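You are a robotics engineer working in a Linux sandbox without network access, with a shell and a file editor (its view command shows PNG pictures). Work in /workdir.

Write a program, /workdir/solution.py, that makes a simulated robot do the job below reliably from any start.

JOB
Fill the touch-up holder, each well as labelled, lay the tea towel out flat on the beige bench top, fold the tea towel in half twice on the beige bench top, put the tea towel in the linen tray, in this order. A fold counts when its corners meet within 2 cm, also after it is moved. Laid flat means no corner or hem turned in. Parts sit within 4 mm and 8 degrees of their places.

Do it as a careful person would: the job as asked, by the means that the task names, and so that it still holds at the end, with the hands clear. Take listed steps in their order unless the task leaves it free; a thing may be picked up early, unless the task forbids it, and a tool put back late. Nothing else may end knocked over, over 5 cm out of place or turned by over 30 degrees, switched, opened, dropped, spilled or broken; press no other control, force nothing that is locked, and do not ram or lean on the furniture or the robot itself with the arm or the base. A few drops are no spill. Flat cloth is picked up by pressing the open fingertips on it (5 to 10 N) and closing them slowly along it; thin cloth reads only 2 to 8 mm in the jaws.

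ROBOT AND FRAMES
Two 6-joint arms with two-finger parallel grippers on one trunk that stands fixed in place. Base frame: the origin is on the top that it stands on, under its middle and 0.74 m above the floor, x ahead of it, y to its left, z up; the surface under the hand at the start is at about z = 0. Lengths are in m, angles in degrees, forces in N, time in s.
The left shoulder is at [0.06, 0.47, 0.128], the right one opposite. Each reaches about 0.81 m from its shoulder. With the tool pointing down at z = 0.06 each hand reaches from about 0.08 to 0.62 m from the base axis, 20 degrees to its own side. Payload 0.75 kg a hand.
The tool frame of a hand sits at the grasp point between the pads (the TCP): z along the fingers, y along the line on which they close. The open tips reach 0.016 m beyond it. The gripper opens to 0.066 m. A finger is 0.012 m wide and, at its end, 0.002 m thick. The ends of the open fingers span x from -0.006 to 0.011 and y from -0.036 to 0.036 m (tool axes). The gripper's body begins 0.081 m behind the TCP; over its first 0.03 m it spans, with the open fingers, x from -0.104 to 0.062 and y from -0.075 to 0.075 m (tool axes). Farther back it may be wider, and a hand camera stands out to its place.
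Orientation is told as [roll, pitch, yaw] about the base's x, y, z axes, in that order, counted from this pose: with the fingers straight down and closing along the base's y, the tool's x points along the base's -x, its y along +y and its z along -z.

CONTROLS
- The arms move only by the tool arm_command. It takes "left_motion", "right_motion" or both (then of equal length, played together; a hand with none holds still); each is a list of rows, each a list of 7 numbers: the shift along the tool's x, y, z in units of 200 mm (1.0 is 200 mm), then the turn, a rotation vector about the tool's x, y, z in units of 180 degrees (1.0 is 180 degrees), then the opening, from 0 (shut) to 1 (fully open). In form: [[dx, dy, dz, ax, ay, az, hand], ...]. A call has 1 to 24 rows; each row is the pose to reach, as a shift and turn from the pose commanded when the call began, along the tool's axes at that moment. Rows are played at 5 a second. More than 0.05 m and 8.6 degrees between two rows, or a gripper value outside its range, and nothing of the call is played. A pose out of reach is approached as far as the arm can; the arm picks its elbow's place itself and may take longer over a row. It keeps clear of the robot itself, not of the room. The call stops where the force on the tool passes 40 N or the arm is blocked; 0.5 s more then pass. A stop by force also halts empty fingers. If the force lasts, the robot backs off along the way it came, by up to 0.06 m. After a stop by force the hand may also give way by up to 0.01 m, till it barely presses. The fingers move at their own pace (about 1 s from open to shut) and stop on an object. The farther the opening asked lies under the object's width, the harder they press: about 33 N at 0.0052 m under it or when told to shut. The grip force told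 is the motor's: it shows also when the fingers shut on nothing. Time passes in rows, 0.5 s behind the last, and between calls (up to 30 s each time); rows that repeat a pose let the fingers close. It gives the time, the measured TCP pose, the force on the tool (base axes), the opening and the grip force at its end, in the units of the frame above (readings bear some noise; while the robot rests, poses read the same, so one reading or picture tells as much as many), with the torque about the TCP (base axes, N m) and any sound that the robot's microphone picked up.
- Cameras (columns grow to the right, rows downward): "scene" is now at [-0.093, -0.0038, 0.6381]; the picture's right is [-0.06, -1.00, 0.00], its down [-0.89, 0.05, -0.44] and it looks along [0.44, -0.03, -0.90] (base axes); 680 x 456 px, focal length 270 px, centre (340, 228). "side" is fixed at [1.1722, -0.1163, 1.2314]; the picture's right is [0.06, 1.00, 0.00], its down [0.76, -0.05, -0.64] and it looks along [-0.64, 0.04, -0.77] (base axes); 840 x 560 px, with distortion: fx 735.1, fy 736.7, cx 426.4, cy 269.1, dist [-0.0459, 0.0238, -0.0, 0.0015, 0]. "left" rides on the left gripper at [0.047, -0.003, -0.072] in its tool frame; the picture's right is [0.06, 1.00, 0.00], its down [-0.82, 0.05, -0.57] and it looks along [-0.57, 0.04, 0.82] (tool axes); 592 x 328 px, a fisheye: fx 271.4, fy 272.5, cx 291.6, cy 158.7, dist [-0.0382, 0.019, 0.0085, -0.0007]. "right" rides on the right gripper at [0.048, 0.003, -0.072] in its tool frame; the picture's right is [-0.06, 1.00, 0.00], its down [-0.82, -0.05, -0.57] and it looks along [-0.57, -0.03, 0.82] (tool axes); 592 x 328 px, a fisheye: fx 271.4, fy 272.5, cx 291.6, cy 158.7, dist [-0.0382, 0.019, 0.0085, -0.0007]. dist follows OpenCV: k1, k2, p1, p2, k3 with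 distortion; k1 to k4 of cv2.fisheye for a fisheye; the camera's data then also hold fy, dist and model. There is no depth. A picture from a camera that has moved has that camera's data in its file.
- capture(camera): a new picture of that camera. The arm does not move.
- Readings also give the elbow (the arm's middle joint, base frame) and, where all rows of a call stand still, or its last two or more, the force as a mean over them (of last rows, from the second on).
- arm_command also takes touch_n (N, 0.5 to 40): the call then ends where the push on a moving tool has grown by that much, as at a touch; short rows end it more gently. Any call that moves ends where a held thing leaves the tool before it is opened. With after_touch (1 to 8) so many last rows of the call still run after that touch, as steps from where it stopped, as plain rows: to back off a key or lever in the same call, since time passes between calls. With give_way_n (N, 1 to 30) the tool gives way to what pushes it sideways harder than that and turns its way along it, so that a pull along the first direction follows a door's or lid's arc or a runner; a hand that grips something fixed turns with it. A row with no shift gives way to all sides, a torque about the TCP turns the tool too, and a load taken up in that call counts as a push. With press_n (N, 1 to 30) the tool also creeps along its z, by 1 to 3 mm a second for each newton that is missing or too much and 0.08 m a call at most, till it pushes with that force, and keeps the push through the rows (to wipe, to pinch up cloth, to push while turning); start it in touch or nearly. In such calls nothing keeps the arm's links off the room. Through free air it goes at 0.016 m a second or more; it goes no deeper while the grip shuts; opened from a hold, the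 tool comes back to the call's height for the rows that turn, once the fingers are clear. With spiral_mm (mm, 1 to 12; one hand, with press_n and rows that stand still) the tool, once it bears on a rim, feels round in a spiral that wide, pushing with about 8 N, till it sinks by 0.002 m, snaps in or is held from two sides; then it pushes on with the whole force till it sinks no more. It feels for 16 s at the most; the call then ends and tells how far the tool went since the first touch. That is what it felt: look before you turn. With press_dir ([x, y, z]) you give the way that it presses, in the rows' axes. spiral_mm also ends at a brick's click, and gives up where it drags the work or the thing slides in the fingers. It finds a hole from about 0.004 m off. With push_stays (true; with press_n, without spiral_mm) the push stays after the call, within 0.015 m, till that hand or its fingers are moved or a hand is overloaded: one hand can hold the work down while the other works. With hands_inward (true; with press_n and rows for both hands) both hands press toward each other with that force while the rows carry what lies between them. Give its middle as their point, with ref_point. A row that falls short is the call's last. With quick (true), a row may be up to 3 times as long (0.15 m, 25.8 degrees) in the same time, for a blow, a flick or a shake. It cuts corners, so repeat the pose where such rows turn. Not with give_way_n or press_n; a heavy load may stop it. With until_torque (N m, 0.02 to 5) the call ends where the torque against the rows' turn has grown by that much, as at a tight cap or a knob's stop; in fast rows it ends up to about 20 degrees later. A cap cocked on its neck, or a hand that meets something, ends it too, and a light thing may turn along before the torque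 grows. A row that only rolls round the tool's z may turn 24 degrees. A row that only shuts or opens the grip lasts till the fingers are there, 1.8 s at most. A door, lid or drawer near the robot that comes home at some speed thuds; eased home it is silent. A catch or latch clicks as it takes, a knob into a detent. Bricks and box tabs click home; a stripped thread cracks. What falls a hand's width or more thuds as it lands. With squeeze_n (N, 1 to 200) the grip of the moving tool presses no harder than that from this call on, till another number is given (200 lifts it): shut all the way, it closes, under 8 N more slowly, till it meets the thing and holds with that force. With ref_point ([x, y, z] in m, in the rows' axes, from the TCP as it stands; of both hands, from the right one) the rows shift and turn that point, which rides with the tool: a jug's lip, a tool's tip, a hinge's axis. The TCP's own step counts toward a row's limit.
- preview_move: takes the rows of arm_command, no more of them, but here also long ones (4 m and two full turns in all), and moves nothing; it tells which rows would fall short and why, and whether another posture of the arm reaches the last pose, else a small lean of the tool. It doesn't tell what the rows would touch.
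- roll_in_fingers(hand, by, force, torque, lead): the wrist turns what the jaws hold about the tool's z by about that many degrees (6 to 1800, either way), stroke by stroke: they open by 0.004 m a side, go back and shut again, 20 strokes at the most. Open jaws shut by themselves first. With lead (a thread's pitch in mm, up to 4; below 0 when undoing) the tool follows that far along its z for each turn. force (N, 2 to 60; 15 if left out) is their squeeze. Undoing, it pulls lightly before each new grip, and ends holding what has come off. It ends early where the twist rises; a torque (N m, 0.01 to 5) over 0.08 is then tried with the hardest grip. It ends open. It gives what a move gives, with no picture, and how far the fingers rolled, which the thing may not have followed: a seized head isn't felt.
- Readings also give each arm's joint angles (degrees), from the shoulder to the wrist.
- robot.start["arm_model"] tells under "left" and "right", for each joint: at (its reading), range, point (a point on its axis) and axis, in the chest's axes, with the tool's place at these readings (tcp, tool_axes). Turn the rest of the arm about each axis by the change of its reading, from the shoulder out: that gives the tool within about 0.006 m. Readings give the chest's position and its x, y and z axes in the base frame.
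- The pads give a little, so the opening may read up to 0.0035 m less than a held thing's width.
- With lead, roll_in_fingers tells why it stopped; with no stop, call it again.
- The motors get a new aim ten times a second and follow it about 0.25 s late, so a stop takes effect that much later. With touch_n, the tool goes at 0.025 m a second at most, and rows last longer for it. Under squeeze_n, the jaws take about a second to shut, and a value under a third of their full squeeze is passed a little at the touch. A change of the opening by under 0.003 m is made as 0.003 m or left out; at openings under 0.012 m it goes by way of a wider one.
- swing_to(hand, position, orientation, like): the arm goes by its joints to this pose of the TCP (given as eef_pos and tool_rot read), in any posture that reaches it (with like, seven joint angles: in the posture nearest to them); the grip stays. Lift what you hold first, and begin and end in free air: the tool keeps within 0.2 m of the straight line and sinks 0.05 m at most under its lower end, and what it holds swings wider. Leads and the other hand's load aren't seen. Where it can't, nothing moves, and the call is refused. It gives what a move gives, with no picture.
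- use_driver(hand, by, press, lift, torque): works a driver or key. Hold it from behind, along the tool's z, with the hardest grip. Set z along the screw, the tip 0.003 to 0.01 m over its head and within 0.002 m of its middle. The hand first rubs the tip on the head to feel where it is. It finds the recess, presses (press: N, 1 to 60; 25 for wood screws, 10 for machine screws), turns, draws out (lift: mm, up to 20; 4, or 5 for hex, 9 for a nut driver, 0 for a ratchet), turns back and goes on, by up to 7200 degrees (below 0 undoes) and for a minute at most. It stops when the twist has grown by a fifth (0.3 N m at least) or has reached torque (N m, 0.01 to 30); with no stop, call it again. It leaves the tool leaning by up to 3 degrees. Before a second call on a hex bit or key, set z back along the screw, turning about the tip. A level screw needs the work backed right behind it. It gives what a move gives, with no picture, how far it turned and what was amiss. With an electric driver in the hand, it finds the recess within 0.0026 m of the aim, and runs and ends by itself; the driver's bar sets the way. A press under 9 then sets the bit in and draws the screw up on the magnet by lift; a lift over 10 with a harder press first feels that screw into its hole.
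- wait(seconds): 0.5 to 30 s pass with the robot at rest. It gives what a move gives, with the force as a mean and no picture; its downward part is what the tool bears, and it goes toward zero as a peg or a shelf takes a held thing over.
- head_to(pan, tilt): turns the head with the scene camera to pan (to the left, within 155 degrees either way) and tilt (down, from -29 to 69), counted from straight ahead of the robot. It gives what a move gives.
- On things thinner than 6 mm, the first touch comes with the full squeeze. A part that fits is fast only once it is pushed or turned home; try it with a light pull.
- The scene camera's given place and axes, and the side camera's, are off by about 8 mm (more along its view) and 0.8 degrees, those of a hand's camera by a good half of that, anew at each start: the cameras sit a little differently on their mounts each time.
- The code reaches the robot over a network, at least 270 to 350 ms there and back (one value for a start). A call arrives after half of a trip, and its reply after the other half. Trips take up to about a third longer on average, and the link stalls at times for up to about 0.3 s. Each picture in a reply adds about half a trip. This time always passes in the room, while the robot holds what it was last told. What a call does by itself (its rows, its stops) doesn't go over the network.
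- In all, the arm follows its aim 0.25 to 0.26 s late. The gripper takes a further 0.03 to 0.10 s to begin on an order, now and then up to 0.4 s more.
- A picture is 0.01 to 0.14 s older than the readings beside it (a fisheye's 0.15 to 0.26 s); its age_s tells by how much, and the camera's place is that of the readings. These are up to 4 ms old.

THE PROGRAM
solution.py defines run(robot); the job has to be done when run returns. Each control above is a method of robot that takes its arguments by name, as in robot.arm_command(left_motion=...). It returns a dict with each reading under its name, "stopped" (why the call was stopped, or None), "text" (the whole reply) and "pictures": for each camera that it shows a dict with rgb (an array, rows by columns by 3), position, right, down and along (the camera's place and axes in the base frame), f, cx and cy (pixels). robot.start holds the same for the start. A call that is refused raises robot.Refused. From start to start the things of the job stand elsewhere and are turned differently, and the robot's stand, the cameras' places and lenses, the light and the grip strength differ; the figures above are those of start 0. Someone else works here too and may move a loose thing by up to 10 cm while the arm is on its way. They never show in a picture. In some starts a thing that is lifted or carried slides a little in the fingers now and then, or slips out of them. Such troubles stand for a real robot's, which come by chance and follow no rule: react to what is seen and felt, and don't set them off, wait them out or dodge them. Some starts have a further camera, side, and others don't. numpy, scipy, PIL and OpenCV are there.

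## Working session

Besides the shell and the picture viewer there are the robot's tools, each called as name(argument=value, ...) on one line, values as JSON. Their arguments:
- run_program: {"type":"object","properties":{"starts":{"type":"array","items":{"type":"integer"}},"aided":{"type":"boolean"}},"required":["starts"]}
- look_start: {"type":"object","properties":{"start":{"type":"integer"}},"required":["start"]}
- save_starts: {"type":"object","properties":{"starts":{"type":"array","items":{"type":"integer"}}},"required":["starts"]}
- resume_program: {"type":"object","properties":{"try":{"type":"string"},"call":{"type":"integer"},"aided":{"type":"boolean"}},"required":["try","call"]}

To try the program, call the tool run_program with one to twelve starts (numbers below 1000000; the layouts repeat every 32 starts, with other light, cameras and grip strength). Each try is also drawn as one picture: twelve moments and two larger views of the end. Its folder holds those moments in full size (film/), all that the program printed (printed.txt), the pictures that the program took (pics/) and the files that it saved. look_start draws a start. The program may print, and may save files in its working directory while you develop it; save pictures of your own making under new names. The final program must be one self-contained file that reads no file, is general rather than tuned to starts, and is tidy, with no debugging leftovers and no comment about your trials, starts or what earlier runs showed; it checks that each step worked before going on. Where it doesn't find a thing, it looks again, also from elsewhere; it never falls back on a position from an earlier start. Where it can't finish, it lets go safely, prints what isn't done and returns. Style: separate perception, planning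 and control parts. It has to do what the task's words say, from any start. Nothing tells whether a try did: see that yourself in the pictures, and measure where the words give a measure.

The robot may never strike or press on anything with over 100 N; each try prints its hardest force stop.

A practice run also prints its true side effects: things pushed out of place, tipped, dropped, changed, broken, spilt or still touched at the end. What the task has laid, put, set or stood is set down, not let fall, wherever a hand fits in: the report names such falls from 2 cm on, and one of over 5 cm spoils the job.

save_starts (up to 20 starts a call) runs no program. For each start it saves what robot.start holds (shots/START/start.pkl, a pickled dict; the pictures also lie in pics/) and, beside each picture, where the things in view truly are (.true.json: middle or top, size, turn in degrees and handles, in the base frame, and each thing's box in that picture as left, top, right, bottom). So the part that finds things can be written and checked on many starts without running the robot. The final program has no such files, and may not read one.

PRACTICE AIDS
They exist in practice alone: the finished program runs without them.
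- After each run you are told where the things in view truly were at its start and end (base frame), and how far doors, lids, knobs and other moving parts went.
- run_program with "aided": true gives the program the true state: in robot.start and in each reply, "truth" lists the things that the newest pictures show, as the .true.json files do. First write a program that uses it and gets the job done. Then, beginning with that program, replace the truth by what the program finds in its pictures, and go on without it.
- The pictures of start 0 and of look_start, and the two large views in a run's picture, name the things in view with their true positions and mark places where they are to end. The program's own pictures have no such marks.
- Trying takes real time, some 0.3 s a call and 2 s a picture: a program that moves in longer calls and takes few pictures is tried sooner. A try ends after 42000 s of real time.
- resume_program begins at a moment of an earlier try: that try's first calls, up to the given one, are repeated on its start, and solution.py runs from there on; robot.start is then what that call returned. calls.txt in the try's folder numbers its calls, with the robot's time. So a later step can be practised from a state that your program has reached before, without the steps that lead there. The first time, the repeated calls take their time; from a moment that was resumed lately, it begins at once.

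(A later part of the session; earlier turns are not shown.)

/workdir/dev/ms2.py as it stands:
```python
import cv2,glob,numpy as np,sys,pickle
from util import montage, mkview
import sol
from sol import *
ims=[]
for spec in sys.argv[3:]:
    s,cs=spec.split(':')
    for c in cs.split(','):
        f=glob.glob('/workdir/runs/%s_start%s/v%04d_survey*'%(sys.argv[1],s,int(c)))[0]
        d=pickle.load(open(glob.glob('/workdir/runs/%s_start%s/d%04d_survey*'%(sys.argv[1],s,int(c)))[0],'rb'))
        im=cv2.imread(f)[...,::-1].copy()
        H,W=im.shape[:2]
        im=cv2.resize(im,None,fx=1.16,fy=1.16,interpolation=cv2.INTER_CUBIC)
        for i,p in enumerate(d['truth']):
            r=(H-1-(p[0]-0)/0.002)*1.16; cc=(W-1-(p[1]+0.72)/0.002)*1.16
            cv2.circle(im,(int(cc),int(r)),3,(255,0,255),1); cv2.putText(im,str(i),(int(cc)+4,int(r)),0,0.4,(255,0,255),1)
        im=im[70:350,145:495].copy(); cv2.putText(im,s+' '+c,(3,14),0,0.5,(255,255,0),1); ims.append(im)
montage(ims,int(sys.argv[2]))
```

run_program(starts=[32,33,34,36,37,38,39,40,41,43,52,54], aided=true)

```text
start 32: the program ran to its end; ended at 1168 s after 633 calls; force stops 0; side effects: none; picture: runs/088_start32/film.png
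truly, at the start (base frame, m): cleaner bottle middle [0.035, 0.133, 0.053], turned -175.0 degrees; swab tube middle [0.122, 0.154, 0.043], turned -133.0 degrees; cavity paint pot middle [0.221, 0.215, 0.03], turned 92.0 degrees; primer pot middle [0.304, 0.379, 0.03], turned -76.0 degrees; thinner bottle middle [0.389, 0.181, 0.04], turned 47.0 degrees; polish jar middle [0.181, 0.385, 0.028], turned 116.0 degrees; grease pot middle [0.268, 0.461, 0.028], turned -78.0 degrees; brush tube middle [0.024, 0.278, 0.043], turned 170.0 degrees; sanding paste pot middle [0.326, 0.313, 0.028], turned -26.0 degrees; tea towel middle [0.434, -0.061, 0.021], its own corners [[0.446, -0.108, 0.002], [0.314, -0.132, 0.01], [0.495, 0.01, 0.03], [0.559, -0.116, 0.001]], 22% lying open; beige bench top top [0.26, -0.02, 0.0], turned 90.0 degrees; tray top [0.41, -0.415, 0.004], turned 90.0 degrees; touch-up holder middle [0.475, 0.32, 0.016], turned 90.0 degrees
truly, at the end (base frame, m): cleaner bottle middle [0.409, 0.26, 0.059], turned -151.0 degrees; swab tube middle [0.409, 0.32, 0.049], turned -78.0 degrees; cavity paint pot middle [0.411, 0.379, 0.036], turned 125.0 degrees; primer pot middle [0.47, 0.26, 0.036], turned -82.0 degrees; thinner bottle middle [0.471, 0.319, 0.046], turned 38.0 degrees; polish jar middle [0.47, 0.379, 0.034], turned 138.0 degrees; grease pot middle [0.53, 0.26, 0.034], turned -99.0 degrees; brush tube middle [0.531, 0.32, 0.049], turned -106.0 degrees; sanding paste pot middle [0.531, 0.38, 0.034], turned -5.0 degrees; tea towel middle [0.277, -0.019, 0.008], its own corners [[0.171, -0.247, 0.003], [0.436, -0.124, 0.012], [0.185, 0.22, 0.001], [0.385, 0.109, 0.001]], 52% lying open; beige bench top top [0.26, -0.02, 0.0], turned 90.0 degrees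; tray top [0.41, -0.415, 0.004], turned 90.0 degrees; linen tray middle [0.41, -0.415, 0.015], turned 90.0 degrees; touch-up holder middle [0.476, 0.32, 0.016], turned 90.0 degrees
Stopped, as cap. Not done: laying the towel flat and folding it, folding the towel again, putting the towel in the tray.

start 33: the program ran to its end; ended at 1342 s after 727 calls; force stops 0; side effects: none; picture: runs/088_start33/film.png
truly, at the start (base frame, m): cleaner bottle middle [0.158, 0.025, 0.053], turned -20.0 degrees; swab tube middle [0.302, 0.436, 0.043], turned -116.0 degrees; cavity paint pot middle [0.189, 0.243, 0.03], turned -140.0 degrees; primer pot middle [0.376, 0.397, 0.03], turned -157.0 degrees; thinner bottle middle [0.1, 0.2, 0.04], turned -73.0 degrees; polish jar middle [0.222, 0.158, 0.028], turned 37.0 degrees; grease pot middle [0.351, 0.324, 0.028], turned 8.0 degrees; brush tube middle [0.161, 0.152, 0.043], turned -79.0 degrees; sanding paste pot middle [0.178, 0.322, 0.028], turned -154.0 degrees; tea towel middle [0.381, -0.07, 0.023], its own corners [[0.383, -0.117, 0.001], [0.267, -0.142, 0.011], [0.434, -0.037, 0.022], [0.501, -0.119, 0.001]], 22% lying open; beige bench top top [0.26, -0.07, 0.0], turned 90.0 degrees; tray top [0.41, -0.465, 0.004], turned 90.0 degrees; touch-up holder middle [0.475, 0.27, 0.016], turned 90.0 degrees
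truly, at the end (base frame, m): cleaner bottle middle [0.408, 0.212, 0.059], turned 11.0 degrees; swab tube middle [0.408, 0.271, 0.049], turned -137.0 degrees; cavity paint pot middle [0.408, 0.33, 0.036], turned -102.0 degrees; primer pot middle [0.469, 0.21, 0.036], turned -156.0 degrees; thinner bottle middle [0.469, 0.269, 0.046], turned -37.0 degrees; polish jar middle [0.471, 0.33, 0.034], turned 50.0 degrees; grease pot middle [0.532, 0.21, 0.034], turned 26.0 degrees; brush tube middle [0.529, 0.27, 0.049], turned -31.0 degrees; sanding paste pot middle [0.531, 0.331, 0.034], turned -101.0 degrees; tea towel middle [0.399, -0.461, 0.008], its own corners [[0.489, -0.378, 0.007], [0.49, -0.379, 0.009], [0.484, -0.379, 0.005], [0.499, -0.393, 0.005]], 27% lying open; beige bench top top [0.26, -0.07, 0.0], turned 90.0 degrees; tray top [0.41, -0.465, 0.004], turned 90.0 degrees; linen tray middle [0.41, -0.465, 0.015], turned 90.0 degrees; steel parts dish middle [0.12, 0.76, 0.191], turned 90.0 degrees; touch-up holder middle [0.475, 0.27, 0.016], turned 90.0 degrees
Done: the holder is filled, and the towel lies folded twice in the tray.

start 34: the program ran to its end; ended at 365 s after 227 calls; force stops 0; side effects: none; picture: runs/088_start34/film.png
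truly, at the start (base frame, m): cleaner bottle middle [0.193, 0.06, 0.053], turned -90.0 degrees; swab tube middle [0.182, 0.135, 0.043], turned -122.0 degrees; cavity paint pot middle [0.179, 0.342, 0.03], turned 178.0 degrees; primer pot middle [0.212, 0.27, 0.03], turned -30.0 degrees; thinner bottle middle [0.328, 0.12, 0.04], turned 62.0 degrees; polish jar middle [0.098, 0.262, 0.028], turned -127.0 degrees; grease pot middle [0.365, 0.402, 0.028], turned -123.0 degrees; brush tube middle [0.093, 0.329, 0.043], turned 162.0 degrees; sanding paste pot middle [0.027, 0.192, 0.028], turned 155.0 degrees; tea towel middle [0.38, -0.105, 0.023], its own corners [[0.368, -0.131, 0.001], [0.259, -0.165, 0.023], [0.376, -0.051, 0.001], [0.447, -0.143, 0.018]], 22% lying open; beige bench top top [0.26, -0.07, 0.0], turned 90.0 degrees; tray top [0.41, -0.465, 0.004], turned 90.0 degrees; touch-up holder middle [0.475, 0.27, 0.016], turned 90.0 degrees
truly, at the end (base frame, m): cleaner bottle middle [0.411, 0.21, 0.059], turned -54.0 degrees; swab tube middle [0.182, 0.135, 0.043], turned -122.0 degrees; cavity paint pot middle [0.411, 0.33, 0.036], turned -155.0 degrees; primer pot middle [0.472, 0.209, 0.036], turned -9.0 degrees; thinner bottle middle [0.472, 0.269, 0.046], turned 69.0 degrees; polish jar middle [0.471, 0.33, 0.034], turned -65.0 degrees; grease pot middle [0.531, 0.209, 0.034], turned -141.0 degrees; brush tube middle [0.532, 0.269, 0.049], turned -142.0 degrees; sanding paste pot middle [0.533, 0.329, 0.034], turned -122.0 degrees; tea towel middle [0.38, -0.105, 0.023], its own corners [[0.368, -0.131, 0.001], [0.259, -0.165, 0.023], [0.376, -0.051, 0.001], [0.447, -0.143, 0.018]], 22% lying open; beige bench top top [0.26, -0.07, 0.0],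 turned 90.0 degrees; tray top [0.41, -0.465, 0.004], turned 90.0 degrees; linen tray middle [0.41, -0.465, 0.015], turned 90.0 degrees; touch-up holder middle [0.477, 0.27, 0.016], turned 89.0 degrees; steel parts dish middle [0.12, 0.76, 0.191], turned 90.0 degrees
Stopped, as a container was not found or could not be set in its well. Not done: setting the swab tube in its well, laying the towel flat and folding it, folding the towel again, putting the towel in the tray.

start 36: the program ran to its end; ended at 1086 s after 608 calls; force stops 0; side effects: none; picture: runs/088_start36/film.png
truly, at the start (base frame, m): cleaner bottle middle [0.008, 0.17, 0.053], turned 158.0 degrees; swab tube middle [0.282, 0.316, 0.043], turned -105.0 degrees; cavity paint pot middle [0.232, 0.186, 0.03], turned 63.0 degrees; primer pot middle [0.127, 0.177, 0.03], turned 26.0 degrees; thinner bottle middle [0.001, 0.243, 0.04], turned -125.0 degrees; polish jar middle [0.157, 0.246, 0.028], turned -24.0 degrees; grease pot middle [0.183, 0.332, 0.028], turned 124.0 degrees; brush tube middle [0.287, 0.401, 0.043], turned -156.0 degrees; sanding paste pot middle [0.252, 0.121, 0.028], turned 142.0 degrees; tea towel middle [0.357, -0.031, 0.021], its own corners [[0.348, -0.075, 0.001], [0.274, -0.137, 0.011], [0.374, 0.029, 0.001], [0.479, -0.057, 0.004]], 25% lying open; beige bench top top [0.21, -0.02, 0.0], turned 90.0 degrees; tray top [0.36, -0.415, 0.004], turned 90.0 degrees; touch-up holder middle [0.425, 0.32, 0.016], turned 90.0 degrees
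truly, at the end (base frame, m): cleaner bottle middle [0.359, 0.259, 0.059], turned -146.0 degrees; swab tube middle [0.359, 0.32, 0.049], turned -107.0 degrees; cavity paint pot middle [0.359, 0.379, 0.036], turned 105.0 degrees; primer pot middle [0.419, 0.261, 0.036], turned 72.0 degrees; thinner bottle middle [0.419, 0.321, 0.046], turned -72.0 degrees; polish jar middle [0.419, 0.381, 0.034], turned 29.0 degrees; grease pot middle [0.48, 0.261, 0.034], turned 146.0 degrees; brush tube middle [0.48, 0.32, 0.049], turned -159.0 degrees; sanding paste pot middle [0.48, 0.379, 0.034], turned -169.0 degrees; tea towel middle [0.354, -0.401, 0.007], its own corners [[0.46, -0.336, 0.007], [0.458, -0.336, 0.016], [0.455, -0.334, 0.005], [0.457, -0.334, 0.007]], 26% lying open; beige bench top top [0.21, -0.02, 0.0], turned 90.0 degrees; tray top [0.36, -0.415, 0.004], turned 90.0 degrees; linen tray middle [0.36, -0.415, 0.015], turned 90.0 degrees; touch-up holder middle [0.425, 0.32, 0.016], turned 90.0 degrees; steel parts dish middle [0.07, 0.81, 0.191], turned 90.0 degrees
Done: the holder is filled, and the towel lies folded twice in the tray.

start 37: the program ran to its end; ended at 1010 s after 562 calls; force stops 0; side effects: none; picture: runs/088_start37/film.png
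truly, at the start (base frame, m): cleaner bottle middle [0.265, 0.239, 0.053], turned -168.0 degrees; swab tube middle [0.37, 0.133, 0.043], turned -118.0 degrees; cavity paint pot middle [0.185, 0.39, 0.03], turned -130.0 degrees; primer pot middle [0.161, 0.203, 0.03], turned 80.0 degrees; thinner bottle middle [0.29, 0.44, 0.04], turned 102.0 degrees; polish jar middle [0.396, 0.464, 0.028], turned 33.0 degrees; grease pot middle [0.107, 0.23, 0.028], turned 76.0 degrees; brush tube middle [0.179, -0.008, 0.043], turned 44.0 degrees; sanding paste pot middle [0.322, 0.331, 0.028], turned -79.0 degrees; tea towel middle [0.433, -0.066, 0.023], its own corners [[0.423, -0.116, 0.001], [0.322, -0.143, 0.014], [0.436, -0.033, 0.001], [0.556, -0.102, 0.005]], 24% lying open; beige bench top top [0.26, -0.07, 0.0], turned 90.0 degrees; tray top [0.41, -0.465, 0.004], turned 90.0 degrees; touch-up holder middle [0.475, 0.27, 0.016], turned 90.0 degrees
truly, at the end (base frame, m): cleaner bottle middle [0.408, 0.211, 0.059], turned -168.0 degrees; swab tube middle [0.408, 0.269, 0.049], turned -101.0 degrees; cavity paint pot middle [0.41, 0.33, 0.036], turned -121.0 degrees; primer pot middle [0.469, 0.211, 0.036], turned 115.0 degrees; thinner bottle middle [0.471, 0.269, 0.046], turned 63.0 degrees; polish jar middle [0.471, 0.329, 0.034], turned 16.0 degrees; grease pot middle [0.531, 0.209, 0.034], turned 118.0 degrees; brush tube middle [0.531, 0.27, 0.049], turned 97.0 degrees; sanding paste pot middle [0.532, 0.33, 0.034], turned -70.0 degrees; tea towel middle [0.398, -0.464, 0.008], its own corners [[0.503, -0.391, 0.008], [0.496, -0.394, 0.01], [0.494, -0.392, 0.005], [0.497, -0.392, 0.007]], 27% lying open; beige bench top top [0.26, -0.07, 0.0], turned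 90.0 degrees; tray top [0.41, -0.465, 0.004], turned 90.0 degrees; linen tray middle [0.41, -0.465, 0.015], turned 90.0 degrees; steel parts dish middle [0.12, 0.76, 0.191], turned 90.0 degrees; touch-up holder middle [0.475, 0.27, 0.016], turned 90.0 degrees
Done: the holder is filled, and the towel lies folded twice in the tray.

start 38: the program ran to its end; ended at 1251 s after 705 calls; force stops 0; side effects: none; picture: runs/088_start38/film.png
truly, at the start (base frame, m): cleaner bottle middle [0.166, 0.2, 0.053], turned 84.0 degrees; swab tube middle [0.026, 0.322, 0.043], turned -158.0 degrees; cavity paint pot middle [0.213, 0.382, 0.03], turned 27.0 degrees; primer pot middle [0.274, 0.161, 0.03], turned 171.0 degrees; thinner bottle middle [0.231, 0.074, 0.04], turned -110.0 degrees; polish jar middle [0.317, 0.379, 0.028], turned 93.0 degrees; grease pot middle [0.115, 0.053, 0.028], turned 139.0 degrees; brush tube middle [0.086, 0.175, 0.043], turned 164.0 degrees; sanding paste pot middle [0.102, -0.012, 0.028], turned -157.0 degrees; tea towel middle [0.348, -0.09, 0.021], its own corners [[0.335, -0.162, 0.001], [0.218, -0.16, 0.018], [0.372, -0.019, 0.001], [0.457, -0.139, 0.005]], 25% lying open; beige bench top top [0.21, -0.12, 0.0], turned 90.0 degrees; tray top [0.36, -0.515, 0.004], turned 90.0 degrees; touch-up holder middle [0.425, 0.22, 0.016], turned 90.0 degrees; linen tray middle [0.36, -0.515, 0.015], turned 90.0 degrees
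truly, at the end (base frame, m): cleaner bottle middle [0.358, 0.162, 0.059], turned 106.0 degrees; swab tube middle [0.357, 0.221, 0.049], turned -96.0 degrees; cavity paint pot middle [0.359, 0.28, 0.036], turned 25.0 degrees; primer pot middle [0.419, 0.162, 0.036], turned -174.0 degrees; thinner bottle middle [0.419, 0.22, 0.046], turned -98.0 degrees; polish jar middle [0.42, 0.28, 0.034], turned 84.0 degrees; grease pot middle [0.48, 0.161, 0.034], turned -173.0 degrees; brush tube middle [0.479, 0.221, 0.049], turned -152.0 degrees; sanding paste pot middle [0.481, 0.28, 0.034], turned -102.0 degrees; tea towel middle [0.354, -0.512, 0.008], its own corners [[0.456, -0.443, 0.015], [0.46, -0.444, 0.006], [0.456, -0.447, 0.006], [0.451, -0.445, 0.005]], 27% lying open; beige bench top top [0.21, -0.12, 0.0], turned 90.0 degrees; tray top [0.36, -0.515, 0.004], turned 90.0 degrees; linen tray middle [0.36, -0.515, 0.015], turned 90.0 degrees; steel parts dish middle [0.07, 0.71, 0.191], turned 90.0 degrees; touch-up holder middle [0.424, 0.221, 0.016], turned 90.0 degrees
truly, parts that move: top tool unit drawer slides from 0 (shut) to 475 (open) mm: 0 at the start, 0 to 0 on the way, 0 at the end
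Done: the holder is filled, and the towel lies folded twice in the tray.

start 39: the program ran to its end; ended at 1357 s after 763 calls; force stops 0; side effects: none; picture: runs/088_start39/film.png
truly, at the start (base frame, m): cleaner bottle middle [0.293, 0.388, 0.053], turned -68.0 degrees; swab tube middle [0.101, 0.235, 0.043], turned 93.0 degrees; cavity paint pot middle [0.083, 0.155, 0.03], turned -70.0 degrees; primer pot middle [0.203, 0.013, 0.03], turned -70.0 degrees; thinner bottle middle [0.215, 0.396, 0.04], turned -59.0 degrees; polish jar middle [0.25, 0.205, 0.028], turned 74.0 degrees; grease pot middle [0.235, 0.129, 0.028], turned 59.0 degrees; brush tube middle [0.244, 0.271, 0.043], turned 21.0 degrees; sanding paste pot middle [0.325, 0.039, 0.028], turned -9.0 degrees; tea towel middle [0.472, -0.05, 0.021], its own corners [[0.459, -0.111, 0.001], [0.347, -0.127, 0.012], [0.517, 0.038, 0.001], [0.585, -0.092, 0.008]], 26% lying open; beige bench top top [0.26, -0.07, 0.0], turned 90.0 degrees; tray top [0.41, -0.465, 0.004], turned 90.0 degrees; touch-up holder middle [0.475, 0.27, 0.016], turned 90.0 degrees; linen tray middle [0.41, -0.465, 0.015], turned 90.0 degrees
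truly, at the end (base frame, m): cleaner bottle middle [0.41, 0.209, 0.059], turned -89.0 degrees; swab tube middle [0.408, 0.271, 0.049], turned 146.0 degrees; cavity paint pot middle [0.41, 0.33, 0.036], turned -7.0 degrees; primer pot middle [0.47, 0.211, 0.036], turned -30.0 degrees; thinner bottle middle [0.469, 0.27, 0.046], turned -89.0 degrees; polish jar middle [0.472, 0.329, 0.034], turned 109.0 degrees; grease pot middle [0.531, 0.209, 0.034], turned 97.0 degrees; brush tube middle [0.532, 0.27, 0.049], turned 46.0 degrees; sanding paste pot middle [0.531, 0.328, 0.034], turned 33.0 degrees; tea towel middle [0.397, -0.465, 0.007], its own corners [[0.498, -0.394, 0.01], [0.501, -0.394, 0.008], [0.496, -0.397, 0.006], [0.492, -0.395, 0.005]], 27% lying open; beige bench top top [0.26, -0.07, 0.0], turned 90.0 degrees; tray top [0.41, -0.465, 0.004], turned 90.0 degrees; linen tray middle [0.41, -0.465, 0.015], turned 90.0 degrees; steel parts dish middle [0.12, 0.76, 0.191], turned 90.0 degrees; touch-up holder middle [0.476, 0.27, 0.016], turned 90.0 degrees
Done: the holder is filled, and the towel lies folded twice in the tray.

start 40: the program ran to its end; ended at 1090 s after 577 calls; force stops 0; side effects: none; picture: runs/088_start40/film.png
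truly, at the start (base frame, m): cleaner bottle middle [0.243, 0.323, 0.053], turned -36.0 degrees; swab tube middle [0.128, 0.139, 0.043], turned 99.0 degrees; cavity paint pot middle [0.117, 0.065, 0.03], turned 96.0 degrees; primer pot middle [0.285, 0.392, 0.03], turned -152.0 degrees; thinner bottle middle [0.264, 0.249, 0.04], turned -107.0 degrees; polish jar middle [0.044, 0.3, 0.028], turned -55.0 degrees; grease pot middle [0.206, 0.132, 0.028], turned 176.0 degrees; brush tube middle [0.19, 0.264, 0.043], turned -178.0 degrees; sanding paste pot middle [0.122, 0.195, 0.028], turned 120.0 degrees; tea towel middle [0.323, -0.058, 0.024], its own corners [[0.309, -0.084, 0.001], [0.191, -0.098, 0.014], [0.359, 0.021, 0.001], [0.413, -0.126, 0.001]], 21% lying open; beige bench top top [0.21, -0.12, 0.0], turned 90.0 degrees; tray top [0.36, -0.515, 0.004], turned 90.0 degrees; touch-up holder middle [0.425, 0.22, 0.016], turned 90.0 degrees
truly, at the end (base frame, m): cleaner bottle middle [0.359, 0.161, 0.059], turned -43.0 degrees; swab tube middle [0.358, 0.22, 0.049], turned 137.0 degrees; cavity paint pot middle [0.36, 0.28, 0.036], turned 145.0 degrees; primer pot middle [0.419, 0.16, 0.036], turned 155.0 degrees; thinner bottle middle [0.42, 0.22, 0.046], turned -114.0 degrees; polish jar middle [0.422, 0.279, 0.034], turned 12.0 degrees; grease pot middle [0.482, 0.159, 0.034], turned -162.0 degrees; brush tube middle [0.481, 0.221, 0.049], turned -131.0 degrees; sanding paste pot middle [0.482, 0.28, 0.034], turned 173.0 degrees; tea towel middle [0.279, -0.133, 0.001], its own corners [[0.411, -0.356, 0.001], [0.182, -0.298, 0.001], [0.147, 0.087, 0.008], [0.429, 0.064, 0.008]], 98% lying open; beige bench top top [0.21, -0.12, 0.0], turned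 90.0 degrees; tray top [0.36, -0.515, 0.004], turned 90.0 degrees; linen tray middle [0.36, -0.515, 0.015], turned 90.0 degrees; steel parts dish middle [0.07, 0.71, 0.191], turned 90.0 degrees; touch-up holder middle [0.425, 0.22, 0.016], turned 90.0 degrees
Stopped, as cap. Not done: laying the towel flat and folding it, folding the towel again, putting the towel in the tray.

start 41: the program ran to its end; ended at 1318 s after 745 calls; force stops 0; side effects: none; picture: runs/088_start41/film.png
truly, at the start (base frame, m): cleaner bottle middle [0.091, 0.073, 0.053], turned 141.0 degrees; swab tube middle [0.074, 0.334, 0.043], turned 128.0 degrees; cavity paint pot middle [0.425, 0.112, 0.03], turned -153.0 degrees; primer pot middle [0.296, -0.014, 0.03], turned -115.0 degrees; thinner bottle middle [0.224, 0.413, 0.04], turned 46.0 degrees; polish jar middle [0.047, 0.162, 0.028], turned 143.0 degrees; grease pot middle [0.152, 0.224, 0.028], turned 68.0 degrees; brush tube middle [0.258, 0.205, 0.043], turned 160.0 degrees; sanding paste pot middle [0.225, 0.356, 0.028], turned 80.0 degrees; tea towel middle [0.454, -0.046, 0.021], its own corners [[0.408, -0.074, 0.001], [0.323, -0.093, 0.008], [0.502, 0.012, 0.001], [0.548, -0.118, 0.001]], 24% lying open; beige bench top top [0.26, -0.07, 0.0], turned 90.0 degrees; tray top [0.41, -0.465, 0.004], turned 90.0 degrees; touch-up holder middle [0.475, 0.27, 0.016], turned 90.0 degrees
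truly, at the end (base frame, m): cleaner bottle middle [0.408, 0.211, 0.059], turned -171.0 degrees; swab tube middle [0.408, 0.27, 0.049], turned -180.0 degrees; cavity paint pot middle [0.408, 0.33, 0.036], turned -131.0 degrees; primer pot middle [0.471, 0.209, 0.036], turned 1.0 degrees; thinner bottle middle [0.47, 0.27, 0.046], turned 17.0 degrees; polish jar middle [0.469, 0.329, 0.034], turned -146.0 degrees; grease pot middle [0.53, 0.21, 0.034], turned 107.0 degrees; brush tube middle [0.53, 0.27, 0.049], turned -171.0 degrees; sanding paste pot middle [0.53, 0.33, 0.034], turned 107.0 degrees; tea towel middle [0.288, -0.001, 0.002], its own corners [[0.487, 0.076, 0.005], [0.499, 0.074, 0.001], [0.073, 0.042, 0.001], [0.075, 0.049, 0.001]], 50% lying open; beige bench top top [0.26, -0.07, 0.0], turned 90.0 degrees; tray top [0.41, -0.465, 0.004], turned 90.0 degrees; linen tray middle [0.41, -0.465, 0.015], turned 90.0 degrees; steel parts dish middle [0.12, 0.76, 0.191], turned 90.0 degrees; touch-up holder middle [0.475, 0.27, 0.016], turned 90.0 degrees
Stopped, as cap. Not done: folding the towel again, putting the towel in the tray.

start 43: the program ran to its end; ended at 1050 s after 596 calls; force stops 0; side effects: none; picture: runs/088_start43/film.png
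truly, at the start (base frame, m): cleaner bottle middle [0.226, 0.046, 0.053], turned -74.0 degrees; swab tube middle [0.318, 0.048, 0.043], turned -103.0 degrees; cavity paint pot middle [0.371, 0.443, 0.03], turned 55.0 degrees; primer pot middle [0.212, 0.264, 0.03], turned 75.0 degrees; thinner bottle middle [0.102, 0.218, 0.04], turned 26.0 degrees; polish jar middle [0.222, 0.116, 0.028], turned -90.0 degrees; grease pot middle [0.267, 0.311, 0.028], turned 8.0 degrees; brush tube middle [0.328, 0.34, 0.043], turned 47.0 degrees; sanding paste pot middle [0.053, 0.324, 0.028], turned -57.0 degrees; tea towel middle [0.39, -0.061, 0.024], its own corners [[0.363, -0.093, 0.001], [0.305, -0.163, 0.017], [0.39, 0.015, 0.001], [0.512, -0.039, 0.002]], 22% lying open; beige bench top top [0.26, -0.07, 0.0], turned 90.0 degrees; tray top [0.41, -0.465, 0.004], turned 90.0 degrees; touch-up holder middle [0.475, 0.27, 0.016], turned 90.0 degrees
truly, at the end (base frame, m): cleaner bottle middle [0.409, 0.209, 0.059], turned -52.0 degrees; swab tube middle [0.408, 0.27, 0.049], turned -74.0 degrees; cavity paint pot middle [0.408, 0.33, 0.036], turned 38.0 degrees; primer pot middle [0.47, 0.211, 0.036], turned 96.0 degrees; thinner bottle middle [0.47, 0.269, 0.046], turned 60.0 degrees; polish jar middle [0.471, 0.331, 0.034], turned -43.0 degrees; grease pot middle [0.53, 0.209, 0.034], turned -4.0 degrees; brush tube middle [0.531, 0.271, 0.049], turned 50.0 degrees; sanding paste pot middle [0.532, 0.33, 0.034], turned 19.0 degrees; tea towel middle [0.251, -0.061, 0.005], its own corners [[0.169, -0.296, 0.008], [0.373, -0.177, 0.001], [0.161, 0.175, 0.024], [0.412, 0.054, 0.001]], 55% lying open; beige bench top top [0.26, -0.07, 0.0], turned 90.0 degrees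; tray top [0.41, -0.465, 0.004], turned 90.0 degrees; linen tray middle [0.41, -0.465, 0.015], turned 90.0 degrees; touch-up holder middle [0.475, 0.27, 0.016], turned 90.0 degrees
Stopped, as cap. Not done: laying the towel flat and folding it, folding the towel again, putting the towel in the tray.

start 52: the program ran to its end; ended at 1074 s after 620 calls; force stops 0; side effects: none; picture: runs/088_start52/film.png
truly, at the start (base frame, m): cleaner bottle middle [0.229, 0.176, 0.053], turned 149.0 degrees; swab tube middle [0.251, 0.392, 0.043], turned 112.0 degrees; cavity paint pot middle [0.315, 0.199, 0.03], turned 28.0 degrees; primer pot middle [0.125, 0.118, 0.03], turned -12.0 degrees; thinner bottle middle [0.325, 0.019, 0.04], turned 84.0 degrees; polish jar middle [0.235, 0.291, 0.028], turned -87.0 degrees; grease pot middle [0.252, 0.096, 0.028], turned -82.0 degrees; brush tube middle [0.162, 0.262, 0.043], turned -3.0 degrees; sanding paste pot middle [0.224, -0.067, 0.028], turned -47.0 degrees; tea towel middle [0.412, -0.126, 0.024], its own corners [[0.411, -0.148, 0.001], [0.327, -0.228, 0.012], [0.433, -0.075, 0.001], [0.529, -0.139, 0.001]], 22% lying open; beige bench top top [0.26, -0.12, 0.0], turned 90.0 degrees; tray top [0.41, -0.515, 0.004], turned 90.0 degrees; touch-up holder middle [0.475, 0.22, 0.016], turned 90.0 degrees; linen tray middle [0.41, -0.515, 0.015], turned 90.0 degrees
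truly, at the end (base frame, m): cleaner bottle middle [0.408, 0.16, 0.059], turned 157.0 degrees; swab tube middle [0.408, 0.221, 0.049], turned 99.0 degrees; cavity paint pot middle [0.41, 0.279, 0.036], turned 37.0 degrees; primer pot middle [0.469, 0.161, 0.036], turned 30.0 degrees; thinner bottle middle [0.469, 0.22, 0.046], turned 93.0 degrees; polish jar middle [0.471, 0.279, 0.034], turned -77.0 degrees; grease pot middle [0.531, 0.16, 0.034], turned -83.0 degrees; brush tube middle [0.531, 0.22, 0.049], turned 32.0 degrees; sanding paste pot middle [0.532, 0.28, 0.034], turned 4.0 degrees; tea towel middle [0.403, -0.149, 0.003], its own corners [[0.497, -0.356, 0.001], [0.309, -0.354, 0.001], [0.252, 0.057, 0.007], [0.516, 0.015, 0.001]], 80% lying open; beige bench top top [0.26, -0.12, 0.0], turned 90.0 degrees; tray top [0.41, -0.515, 0.004], turned 90.0 degrees; linen tray middle [0.41, -0.515, 0.015], turned 90.0 degrees; steel parts dish middle [0.12, 0.71, 0.191], turned 90.0 degrees; touch-up holder middle [0.475, 0.22, 0.016], turned 90.0 degrees; cross-head screwdriver middle [0.04, 0.852, 0.184], turned -175.0 degrees
Stopped, as cap. Not done: laying the towel flat and folding it, folding the towel again, putting the towel in the tray.

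start 54: the program ran to its end; ended at 1073 s after 599 calls; force stops 0; side effects: none; picture: runs/088_start54/film.png
truly, at the start (base frame, m): cleaner bottle middle [0.315, 0.308, 0.053], turned 142.0 degrees; swab tube middle [0.332, 0.387, 0.043], turned 175.0 degrees; cavity paint pot middle [0.183, 0.333, 0.03], turned 35.0 degrees; primer pot middle [0.173, 0.235, 0.03], turned -60.0 degrees; thinner bottle middle [0.266, 0.44, 0.04], turned 174.0 degrees; polish jar middle [0.232, 0.149, 0.028], turned 36.0 degrees; grease pot middle [0.355, 0.454, 0.028], turned 56.0 degrees; brush tube middle [0.051, 0.164, 0.043], turned -69.0 degrees; sanding paste pot middle [0.304, 0.091, 0.028], turned 62.0 degrees; tea towel middle [0.339, -0.054, 0.026], its own corners [[0.329, -0.081, 0.001], [0.229, -0.118, 0.013], [0.335, 0.022, 0.001], [0.467, -0.094, 0.006]], 19% lying open; beige bench top top [0.26, -0.07, 0.0], turned 90.0 degrees; tray top [0.41, -0.465, 0.004], turned 90.0 degrees; touch-up holder middle [0.475, 0.27, 0.016], turned 90.0 degrees
truly, at the end (base frame, m): cleaner bottle middle [0.408, 0.211, 0.059], turned 127.0 degrees; swab tube middle [0.409, 0.27, 0.049], turned -169.0 degrees; cavity paint pot middle [0.409, 0.33, 0.036], turned 58.0 degrees; primer pot middle [0.471, 0.21, 0.036], turned -31.0 degrees; thinner bottle middle [0.471, 0.269, 0.046], turned 136.0 degrees; polish jar middle [0.472, 0.329, 0.034], turned 78.0 degrees; grease pot middle [0.53, 0.21, 0.034], turned -11.0 degrees; brush tube middle [0.53, 0.27, 0.049], turned -3.0 degrees; sanding paste pot middle [0.533, 0.329, 0.034], turned 102.0 degrees; tea towel middle [0.397, -0.066, 0.001], its own corners [[0.553, -0.267, 0.007],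 [0.283, -0.265, 0.001], [0.242, 0.142, 0.005], [0.522, 0.139, 0.001]], 98% lying open; beige bench top top [0.26, -0.07, 0.0], turned 90.0 degrees; tray top [0.41, -0.465, 0.004], turned 90.0 degrees; linen tray middle [0.41, -0.465, 0.015], turned 90.0 degrees; steel parts dish middle [0.12, 0.76, 0.191], turned 90.0 degrees; touch-up holder middle [0.476, 0.27, 0.016], turned 90.0 degrees
Stopped, as cap. Not done: laying the towel flat and folding it, folding the towel again, putting the towel in the tray.
```

```bash
cd /workdir && python3 dev/tl.py '088*' | cut -c1-150
```

```text
088_start32 !the cavity paint pot is not where it was { F@374 
   [234 374] f0 open 0.22: H Er2.6 C.305 C.422 C.449 laid 
   [315 551] f0 open 0.58: H1 Tl2.6 Tr3.0 laid 
   [361 643] f0 open 0.81: H1 Tl3.0 Tr2.2 laid 
   [406 728] f0 open 0.71: H-1,1,1 Tl1.9 Tr2.6 laid 
   [452 822] f0 open 0.9: H El1.9 miss miss C.314 !the towel slipped out of the fingers 
   [523 960] f0 open 0.41: H Er2.6 C.435 C.390 C.396 C.394 laid
088_start33 !the sanding paste pot is not where it was  F@388 
   [237 388] f0 open 0.22: H Er11.2 C.330 C.438 laid 
   [300 515] f0 open 0.54: H1,1 Tl4.0 Tr2.2 laid 
   [347 604] f0 open 0.42: H El5.5 C.363 C.418 miss C.412 laid 
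   [450 814] f0 open 0.57: H1 Tl2.5 Tr2.5 laid 
   [493 898] f0 open 0.99: [ 7 18 13 9 ][113 110 111 106 ] SHUT [0.003, 0.003] 
   [555 1004] f1 open 0.52: 
   [574 1045] f1 open 0.51: strip 01 2 32 4 03 429 12 426 02 426 13 429 SHUT [0.0025, 0.0037] !the fold's line was not pinched evenly and 
   [632 1140] f1 open 0.47: 
   [645 1172] f1 open 0.48: strip 01 2 32 6 03 406 12 399 02 400 13 405 SHUT [0.005, 0.0047] 
   [694 1271] f2 open 0.28: packet 01 7 32 9 03 30 12 20 02 23 13 25 
   [723 1331] f2 open 0.27: packet 01 2 32 21 03 18 12 7 02 5 13 17 DONE@1341
088_start34 
088_start36 F@382 
   [240 382] f0 open 0.25: H Er10.2 C.340 C.419 C.394 C.400 laid 
   [349 595] f0 open 0.54: H1 Tl2.2 Tr4.0 laid 
   [391 676] f0 open 0.81: H-1,1,1 Tl2.2 Tr2.2 laid 
   [434 771] f0 open 1.0: [16 7 12 13 ][109 111 100 110 ] SHUT [0.0025, 0.0025] 
   [492 866] f1 open 0.52: 
   [511 906] f1 open 0.51: strip 01 7 32 4 03 420 12 420 02 420 13 421 SHUT [0.0047, 0.0034] 
   [575 1018] f2 open 0.26: packet 01 9 32 3 03 2 12 13 02 5 13 10 
   [604 1077] f2 open 0.26: packet 01 9 32 3 03 4 12 12 02 6 13 9 DONE@1086
088_start37 F@394 
   [240 394] f0 open 0.24: H Er4.2 C.324 miss C.437 laid 
   [316 544] f0 open 0.6: H1 Tl2.2 Tr2.6 laid 
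   [359 649] f0 open 0.99: [ 4 10 16 11 ][106 104 110 105 ] SHUT [0.0026, 0.0026] 
   [428 762] f1 open 0.51: 
   [447 803] f1 open 0.51: strip 01 6 32 4 03 432 12 424 02 429 13 427 SHUT [0.0034, 0.0043] 
   [528 936] f2 open 0.26: packet 01 6 32 4 03 5 12 6 02 8 13 4 
   [558 1000] f2 open 0.27: packet 01 8 32 4 03 6 12 6 02 10 13 4 DONE@1009
088_start38 !the sanding paste pot is not where it was  F@373 
   [235 373] f0 open 0.25: H Er3.4 miss C.327 C.417 C.420 laid 
   [339 576] f0 open 0.58: H1 Tl3.0 Tr2.3 laid 
   [388 663] f0 open 0.82: H-1,1 Tl2.3 Tr2.3 laid 
   [435 761] f0 open 1.0: [28 5 12 13 ][109 109 102 91 ] H1,-1 Tl2.3 Tr2.3 laid 
   [486 852] f0 open 0.96: [16 9 58 13 ][108 108 109 163 ] H-1,1 Tl2.3 Tr2.3 laid 
   [533 945] f0 open 1.0: [21 10 18 10 ][109 108 110 103 ] SHUT [0.0027, 0.0027] 
   [594 1042] f1 open 0.51: 
   [613 1082] f1 open 0.51: strip 01 9 32 4 03 415 12 420 02 419 13 416 SHUT [0.0049, 0.0034] 
   [670 1180] f2 open 0.26: packet 01 10 32 8 03 12 12 5 02 10 13 8 
   [701 1242] f2 open 0.27: packet 01 10 32 5 03 11 12 5 02 10 13 9 DONE@1251
088_start39 F@399 
   [246 399] f0 open 0.26: H Er7.2 C.293 C.423 C.432 laid 
   [327 574] f0 open 0.56: H1 Tl2.4 Tr2.8 laid !the left arm was stopped on its way 
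   [381 676] f0 open 0.81: H1 Tl0.0 Tl0.0 Tl2.4 Tr2.4 laid 
   [463 805] f0 open 0.98: [ 7 23 24 13 ][104 98 97 101 ] H-1,1 Tl2.4 Tr2.4 laid 
   [511 907] f0 open 0.93: H1,-1 Tl2.4 Tr2.4 laid 
   [560 996] f0 open 0.97: [11 19 17 12 ][105 112 109 116 ] SHUT [0.0032, 0.0024] 
   [630 1112] f1 open 0.51: 
   [649 1153] f1 open 0.51: strip 01 5 32 6 03 417 12 423 02 422 13 417 SHUT [0.0048, 0.0036] 
   [730 1286] f2 open 0.26: packet 01 4 32 4 03 8 12 6 02 6 13 10 
   [759 1347] f2 open 0.27: packet 01 4 32 5 03 8 12 6 02 5 13 10 DONE@1356
088_start40 F@390 
   [237 390] f0 open 0.21: H Er3.7 C.327 C.439 laid 
   [300 522] f0 open 0.58: H1 Tl3.5 Tr2.2 laid 
   [349 619] f0 open 0.78: H-1,1 Tl2.4 Tr3.3 laid 
   [395 717] f0 open 0.97: H1,-1,-1 Tl2.2 Tr2.2 laid 
   [436 792] f0 open 0.97: [14 47 29 20 ][110 130 92 111 ] H-1,1 Tl2.6 Tr2.2 laid 
   [485 899] f0 open 0.98: H1,-1,-1 Tl2.2 Tr2.2 laid 
   [530 984] f0 open 0.98: [16 49 29 17 ][106 134 94 112 ] H-1,1 Tl2.6 Tr2.2 laid
088_start41 !the fingers met something on the way to th !the primer pot is not in the fingers {'nam F@423 
   [258 423] f0 open 0.24: H Er6.8 C.374 C.414 C.418 !the towel slipped out of the fingers 
   [334 576] f0 open 0.44: H Er2.2 C.380 C.390 C.393 C.402 laid 
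   [447 787] f0 open 0.56: H1 Tl2.8 Tr2.2 laid 
   [495 874] f0 open 0.83: H-1,1 Tl2.0 Tr3.2 laid 
   [538 967] f0 open 1.0: [14 11 17 12 ][107 97 112 95 ] SHUT [0.0026, 0.0026] 
   [596 1062] f1 open 0.51: 
   [615 1102] f1 open 0.51: strip 01 8 32 7 03 420 12 421 02 414 13 427 SHUT [0.0024, 0.0036] !the fold's line was not pinched evenly and 
   [668 1186] f1 open 0.5: 
   [681 1216] f1 open 0.51: strip 01 11 32 4 03 426 12 433 02 423 13 436 SHUT [0.0028, 0.0028] !the fold's line was not pinched evenly and
088_start43 F@376 
   [240 376] f0 open 0.22: H Er5.2 miss C.331 C.410 C.422 laid 
   [346 568] f0 open 0.59: H1 Tl2.3 Tr2.6 laid 
   [400 674] f0 open 0.63: H1 Tl2.9 Tr2.3 laid 
   [445 759] f0 open 0.75: H1,-1,1 Tl2.3 Tr2.4 laid 
   [492 851] f0 open 0.71: H-1,1,1 El2.3 C.422 C.377 C.402 C.412 laid
088_start52 F@369 
   [240 369] f0 open 0.22: H Er4.1 C.334 C.412 C.431 laid 
   [321 523] f0 open 0.6: H1,1,1 Tl2.9 Tr2.5 laid 
   [369 610] f0 open 0.66: H1,1 Tl7.1 Tr3.2 laid 
   [415 696] f0 open 0.66: H1,-1,1 Tl4.6 Tr2.7 laid 
   [459 776] f0 open 0.67: H-1,1,1 El4.8 C.312 C.386 C.389 C.391 laid 
   [572 980] f0 open 0.55: H1 Tl2.4 Tr2.4 laid
088_start54 F@358 
   [231 358] f0 open 0.19: H Er8.4 C.317 C.401 C.414 laid 
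   [316 530] f0 open 0.59: H1 Tl2.2 Tr3.1 laid 
   [359 606] f0 open 0.96: [ 4 14 26 30 ][ 99 101 113 137 ] H-1,1 Tl2.2 Tr2.2 laid 
   [406 705] f0 open 0.94: [25 39 11 36 ][124 142 112 108 ] H1,-1 Tl2.2 Tr2.5 laid 
   [457 798] f0 open 0.98: [34 28 9 54 ][111 164 112 136 ] H1,-1 Tl2.2 Tr2.2 laid 
   [510 893] f0 open 0.94: H-1,1 Tl1.9 Tr2.8 laid 
   [553 984] f0 open 0.98: [31 19 11 12 ][ 97 134 110 109 ] H1,-1 Tl2.2 Tr3.1 laid
```

```bash
cd /workdir && tail -22 runs/088_start34/log.txt | cut -c1-260; ls runs/088_start34 | grep -E "survey|over" | tr '\n' ' '; cd dev && python3 ms2.py 088 4 32:315,361,406,452 43:346,400,445,492 52:321,369,415,459 40:349,395,436,485 && echo ok
```

```text
[196 315]   holder fit [-0.1 -0.4  0.2] [ 0.01 -0.   -0.05] fits 70 of 95 hold 30.1
[198 318]   held brush tube 0.85 28 [ 1.8 -0.2 61.7] moved [ 0.1 -0.1 -0.1] [ 0.  -0.1  0. ]
[198 318]   holder fit [-0.1  0.4 -0.1] [-0.01 -0.    0.07] fits 48 of 66 hold 16.0
[198 318]   line [-0.9  2.2  7.6]
[199 321]   line [ 0.1 -0.   6.9]
[200 324]    stopped: stopped in row 1 (left hand): the force on the tool changed by as much as was asked; the commanded pose now lies on the row's line, as far along as the tool got
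[200 324]   down [ -0.3  -0.1 -25.1] [ 1.   0.3 -1.2]
[203 327]   seated 0.64 0.48
[206 332]   near cleaner bottle [0.1903 0.0652 0.    ] 0.74 0.84 True stands
[206 332] TAKE cleaner bottle [0.1912 0.0624 0.063 ] clearance 0.087 [  0.   0. -72.]
[209 335]   over [-0.0615  0.3204  0.    ] 0.61 0.76
[212 341]   at grasp [ 0.2562  0.3737 -0.4583]
[215 344]   held cleaner bottle 0.81 40 [ 1.8  0.1 57.4] moved [ 0.2 -0.4  3.3] [ 0.  -0.6  0. ]
[217 348]   held cleaner bottle 0.94 43 [ 2.1 -0.4 57.4] moved [-0.5  0.2 -0. ] [ 0.2  0.3 -0. ]
[217 348]   holder fit [-0.6 -0.7 -0.3] [0.01 0.   0.03] fits 45 of 55 hold 20.7
[219 350]   held cleaner bottle 0.92 42 [ 2.2 -0.5 57.4] moved [-0.1  0.   0. ] [0.1 0.  0. ]
[219 350]   holder fit [0.3 0.5 0. ] [ 0.03 -0.02 -0.05] fits 39 of 49 hold 17.7
[219 350]   line [-0.8  1.5  9.2]
[220 354]   line [0.1 0.2 6.4]
[221 356]    stopped: stopped in row 1 (left hand): the force on the tool changed by as much as was asked; the commanded pose now lies on the row's line, as far along as the tool got
[221 356]   down [  0.2  -0.6 -23.9] [ 1.2 -0.4  2.7]
[224 360]   seated 0.69 0.32
d0043_survey.pkl v0060_over.jpg v0089_over.jpg v0109_over.jpg v0129_over.jpg v0149_over.jpg v0169_over.jpg v0189_over.jpg v0209_over.jpg ok
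```

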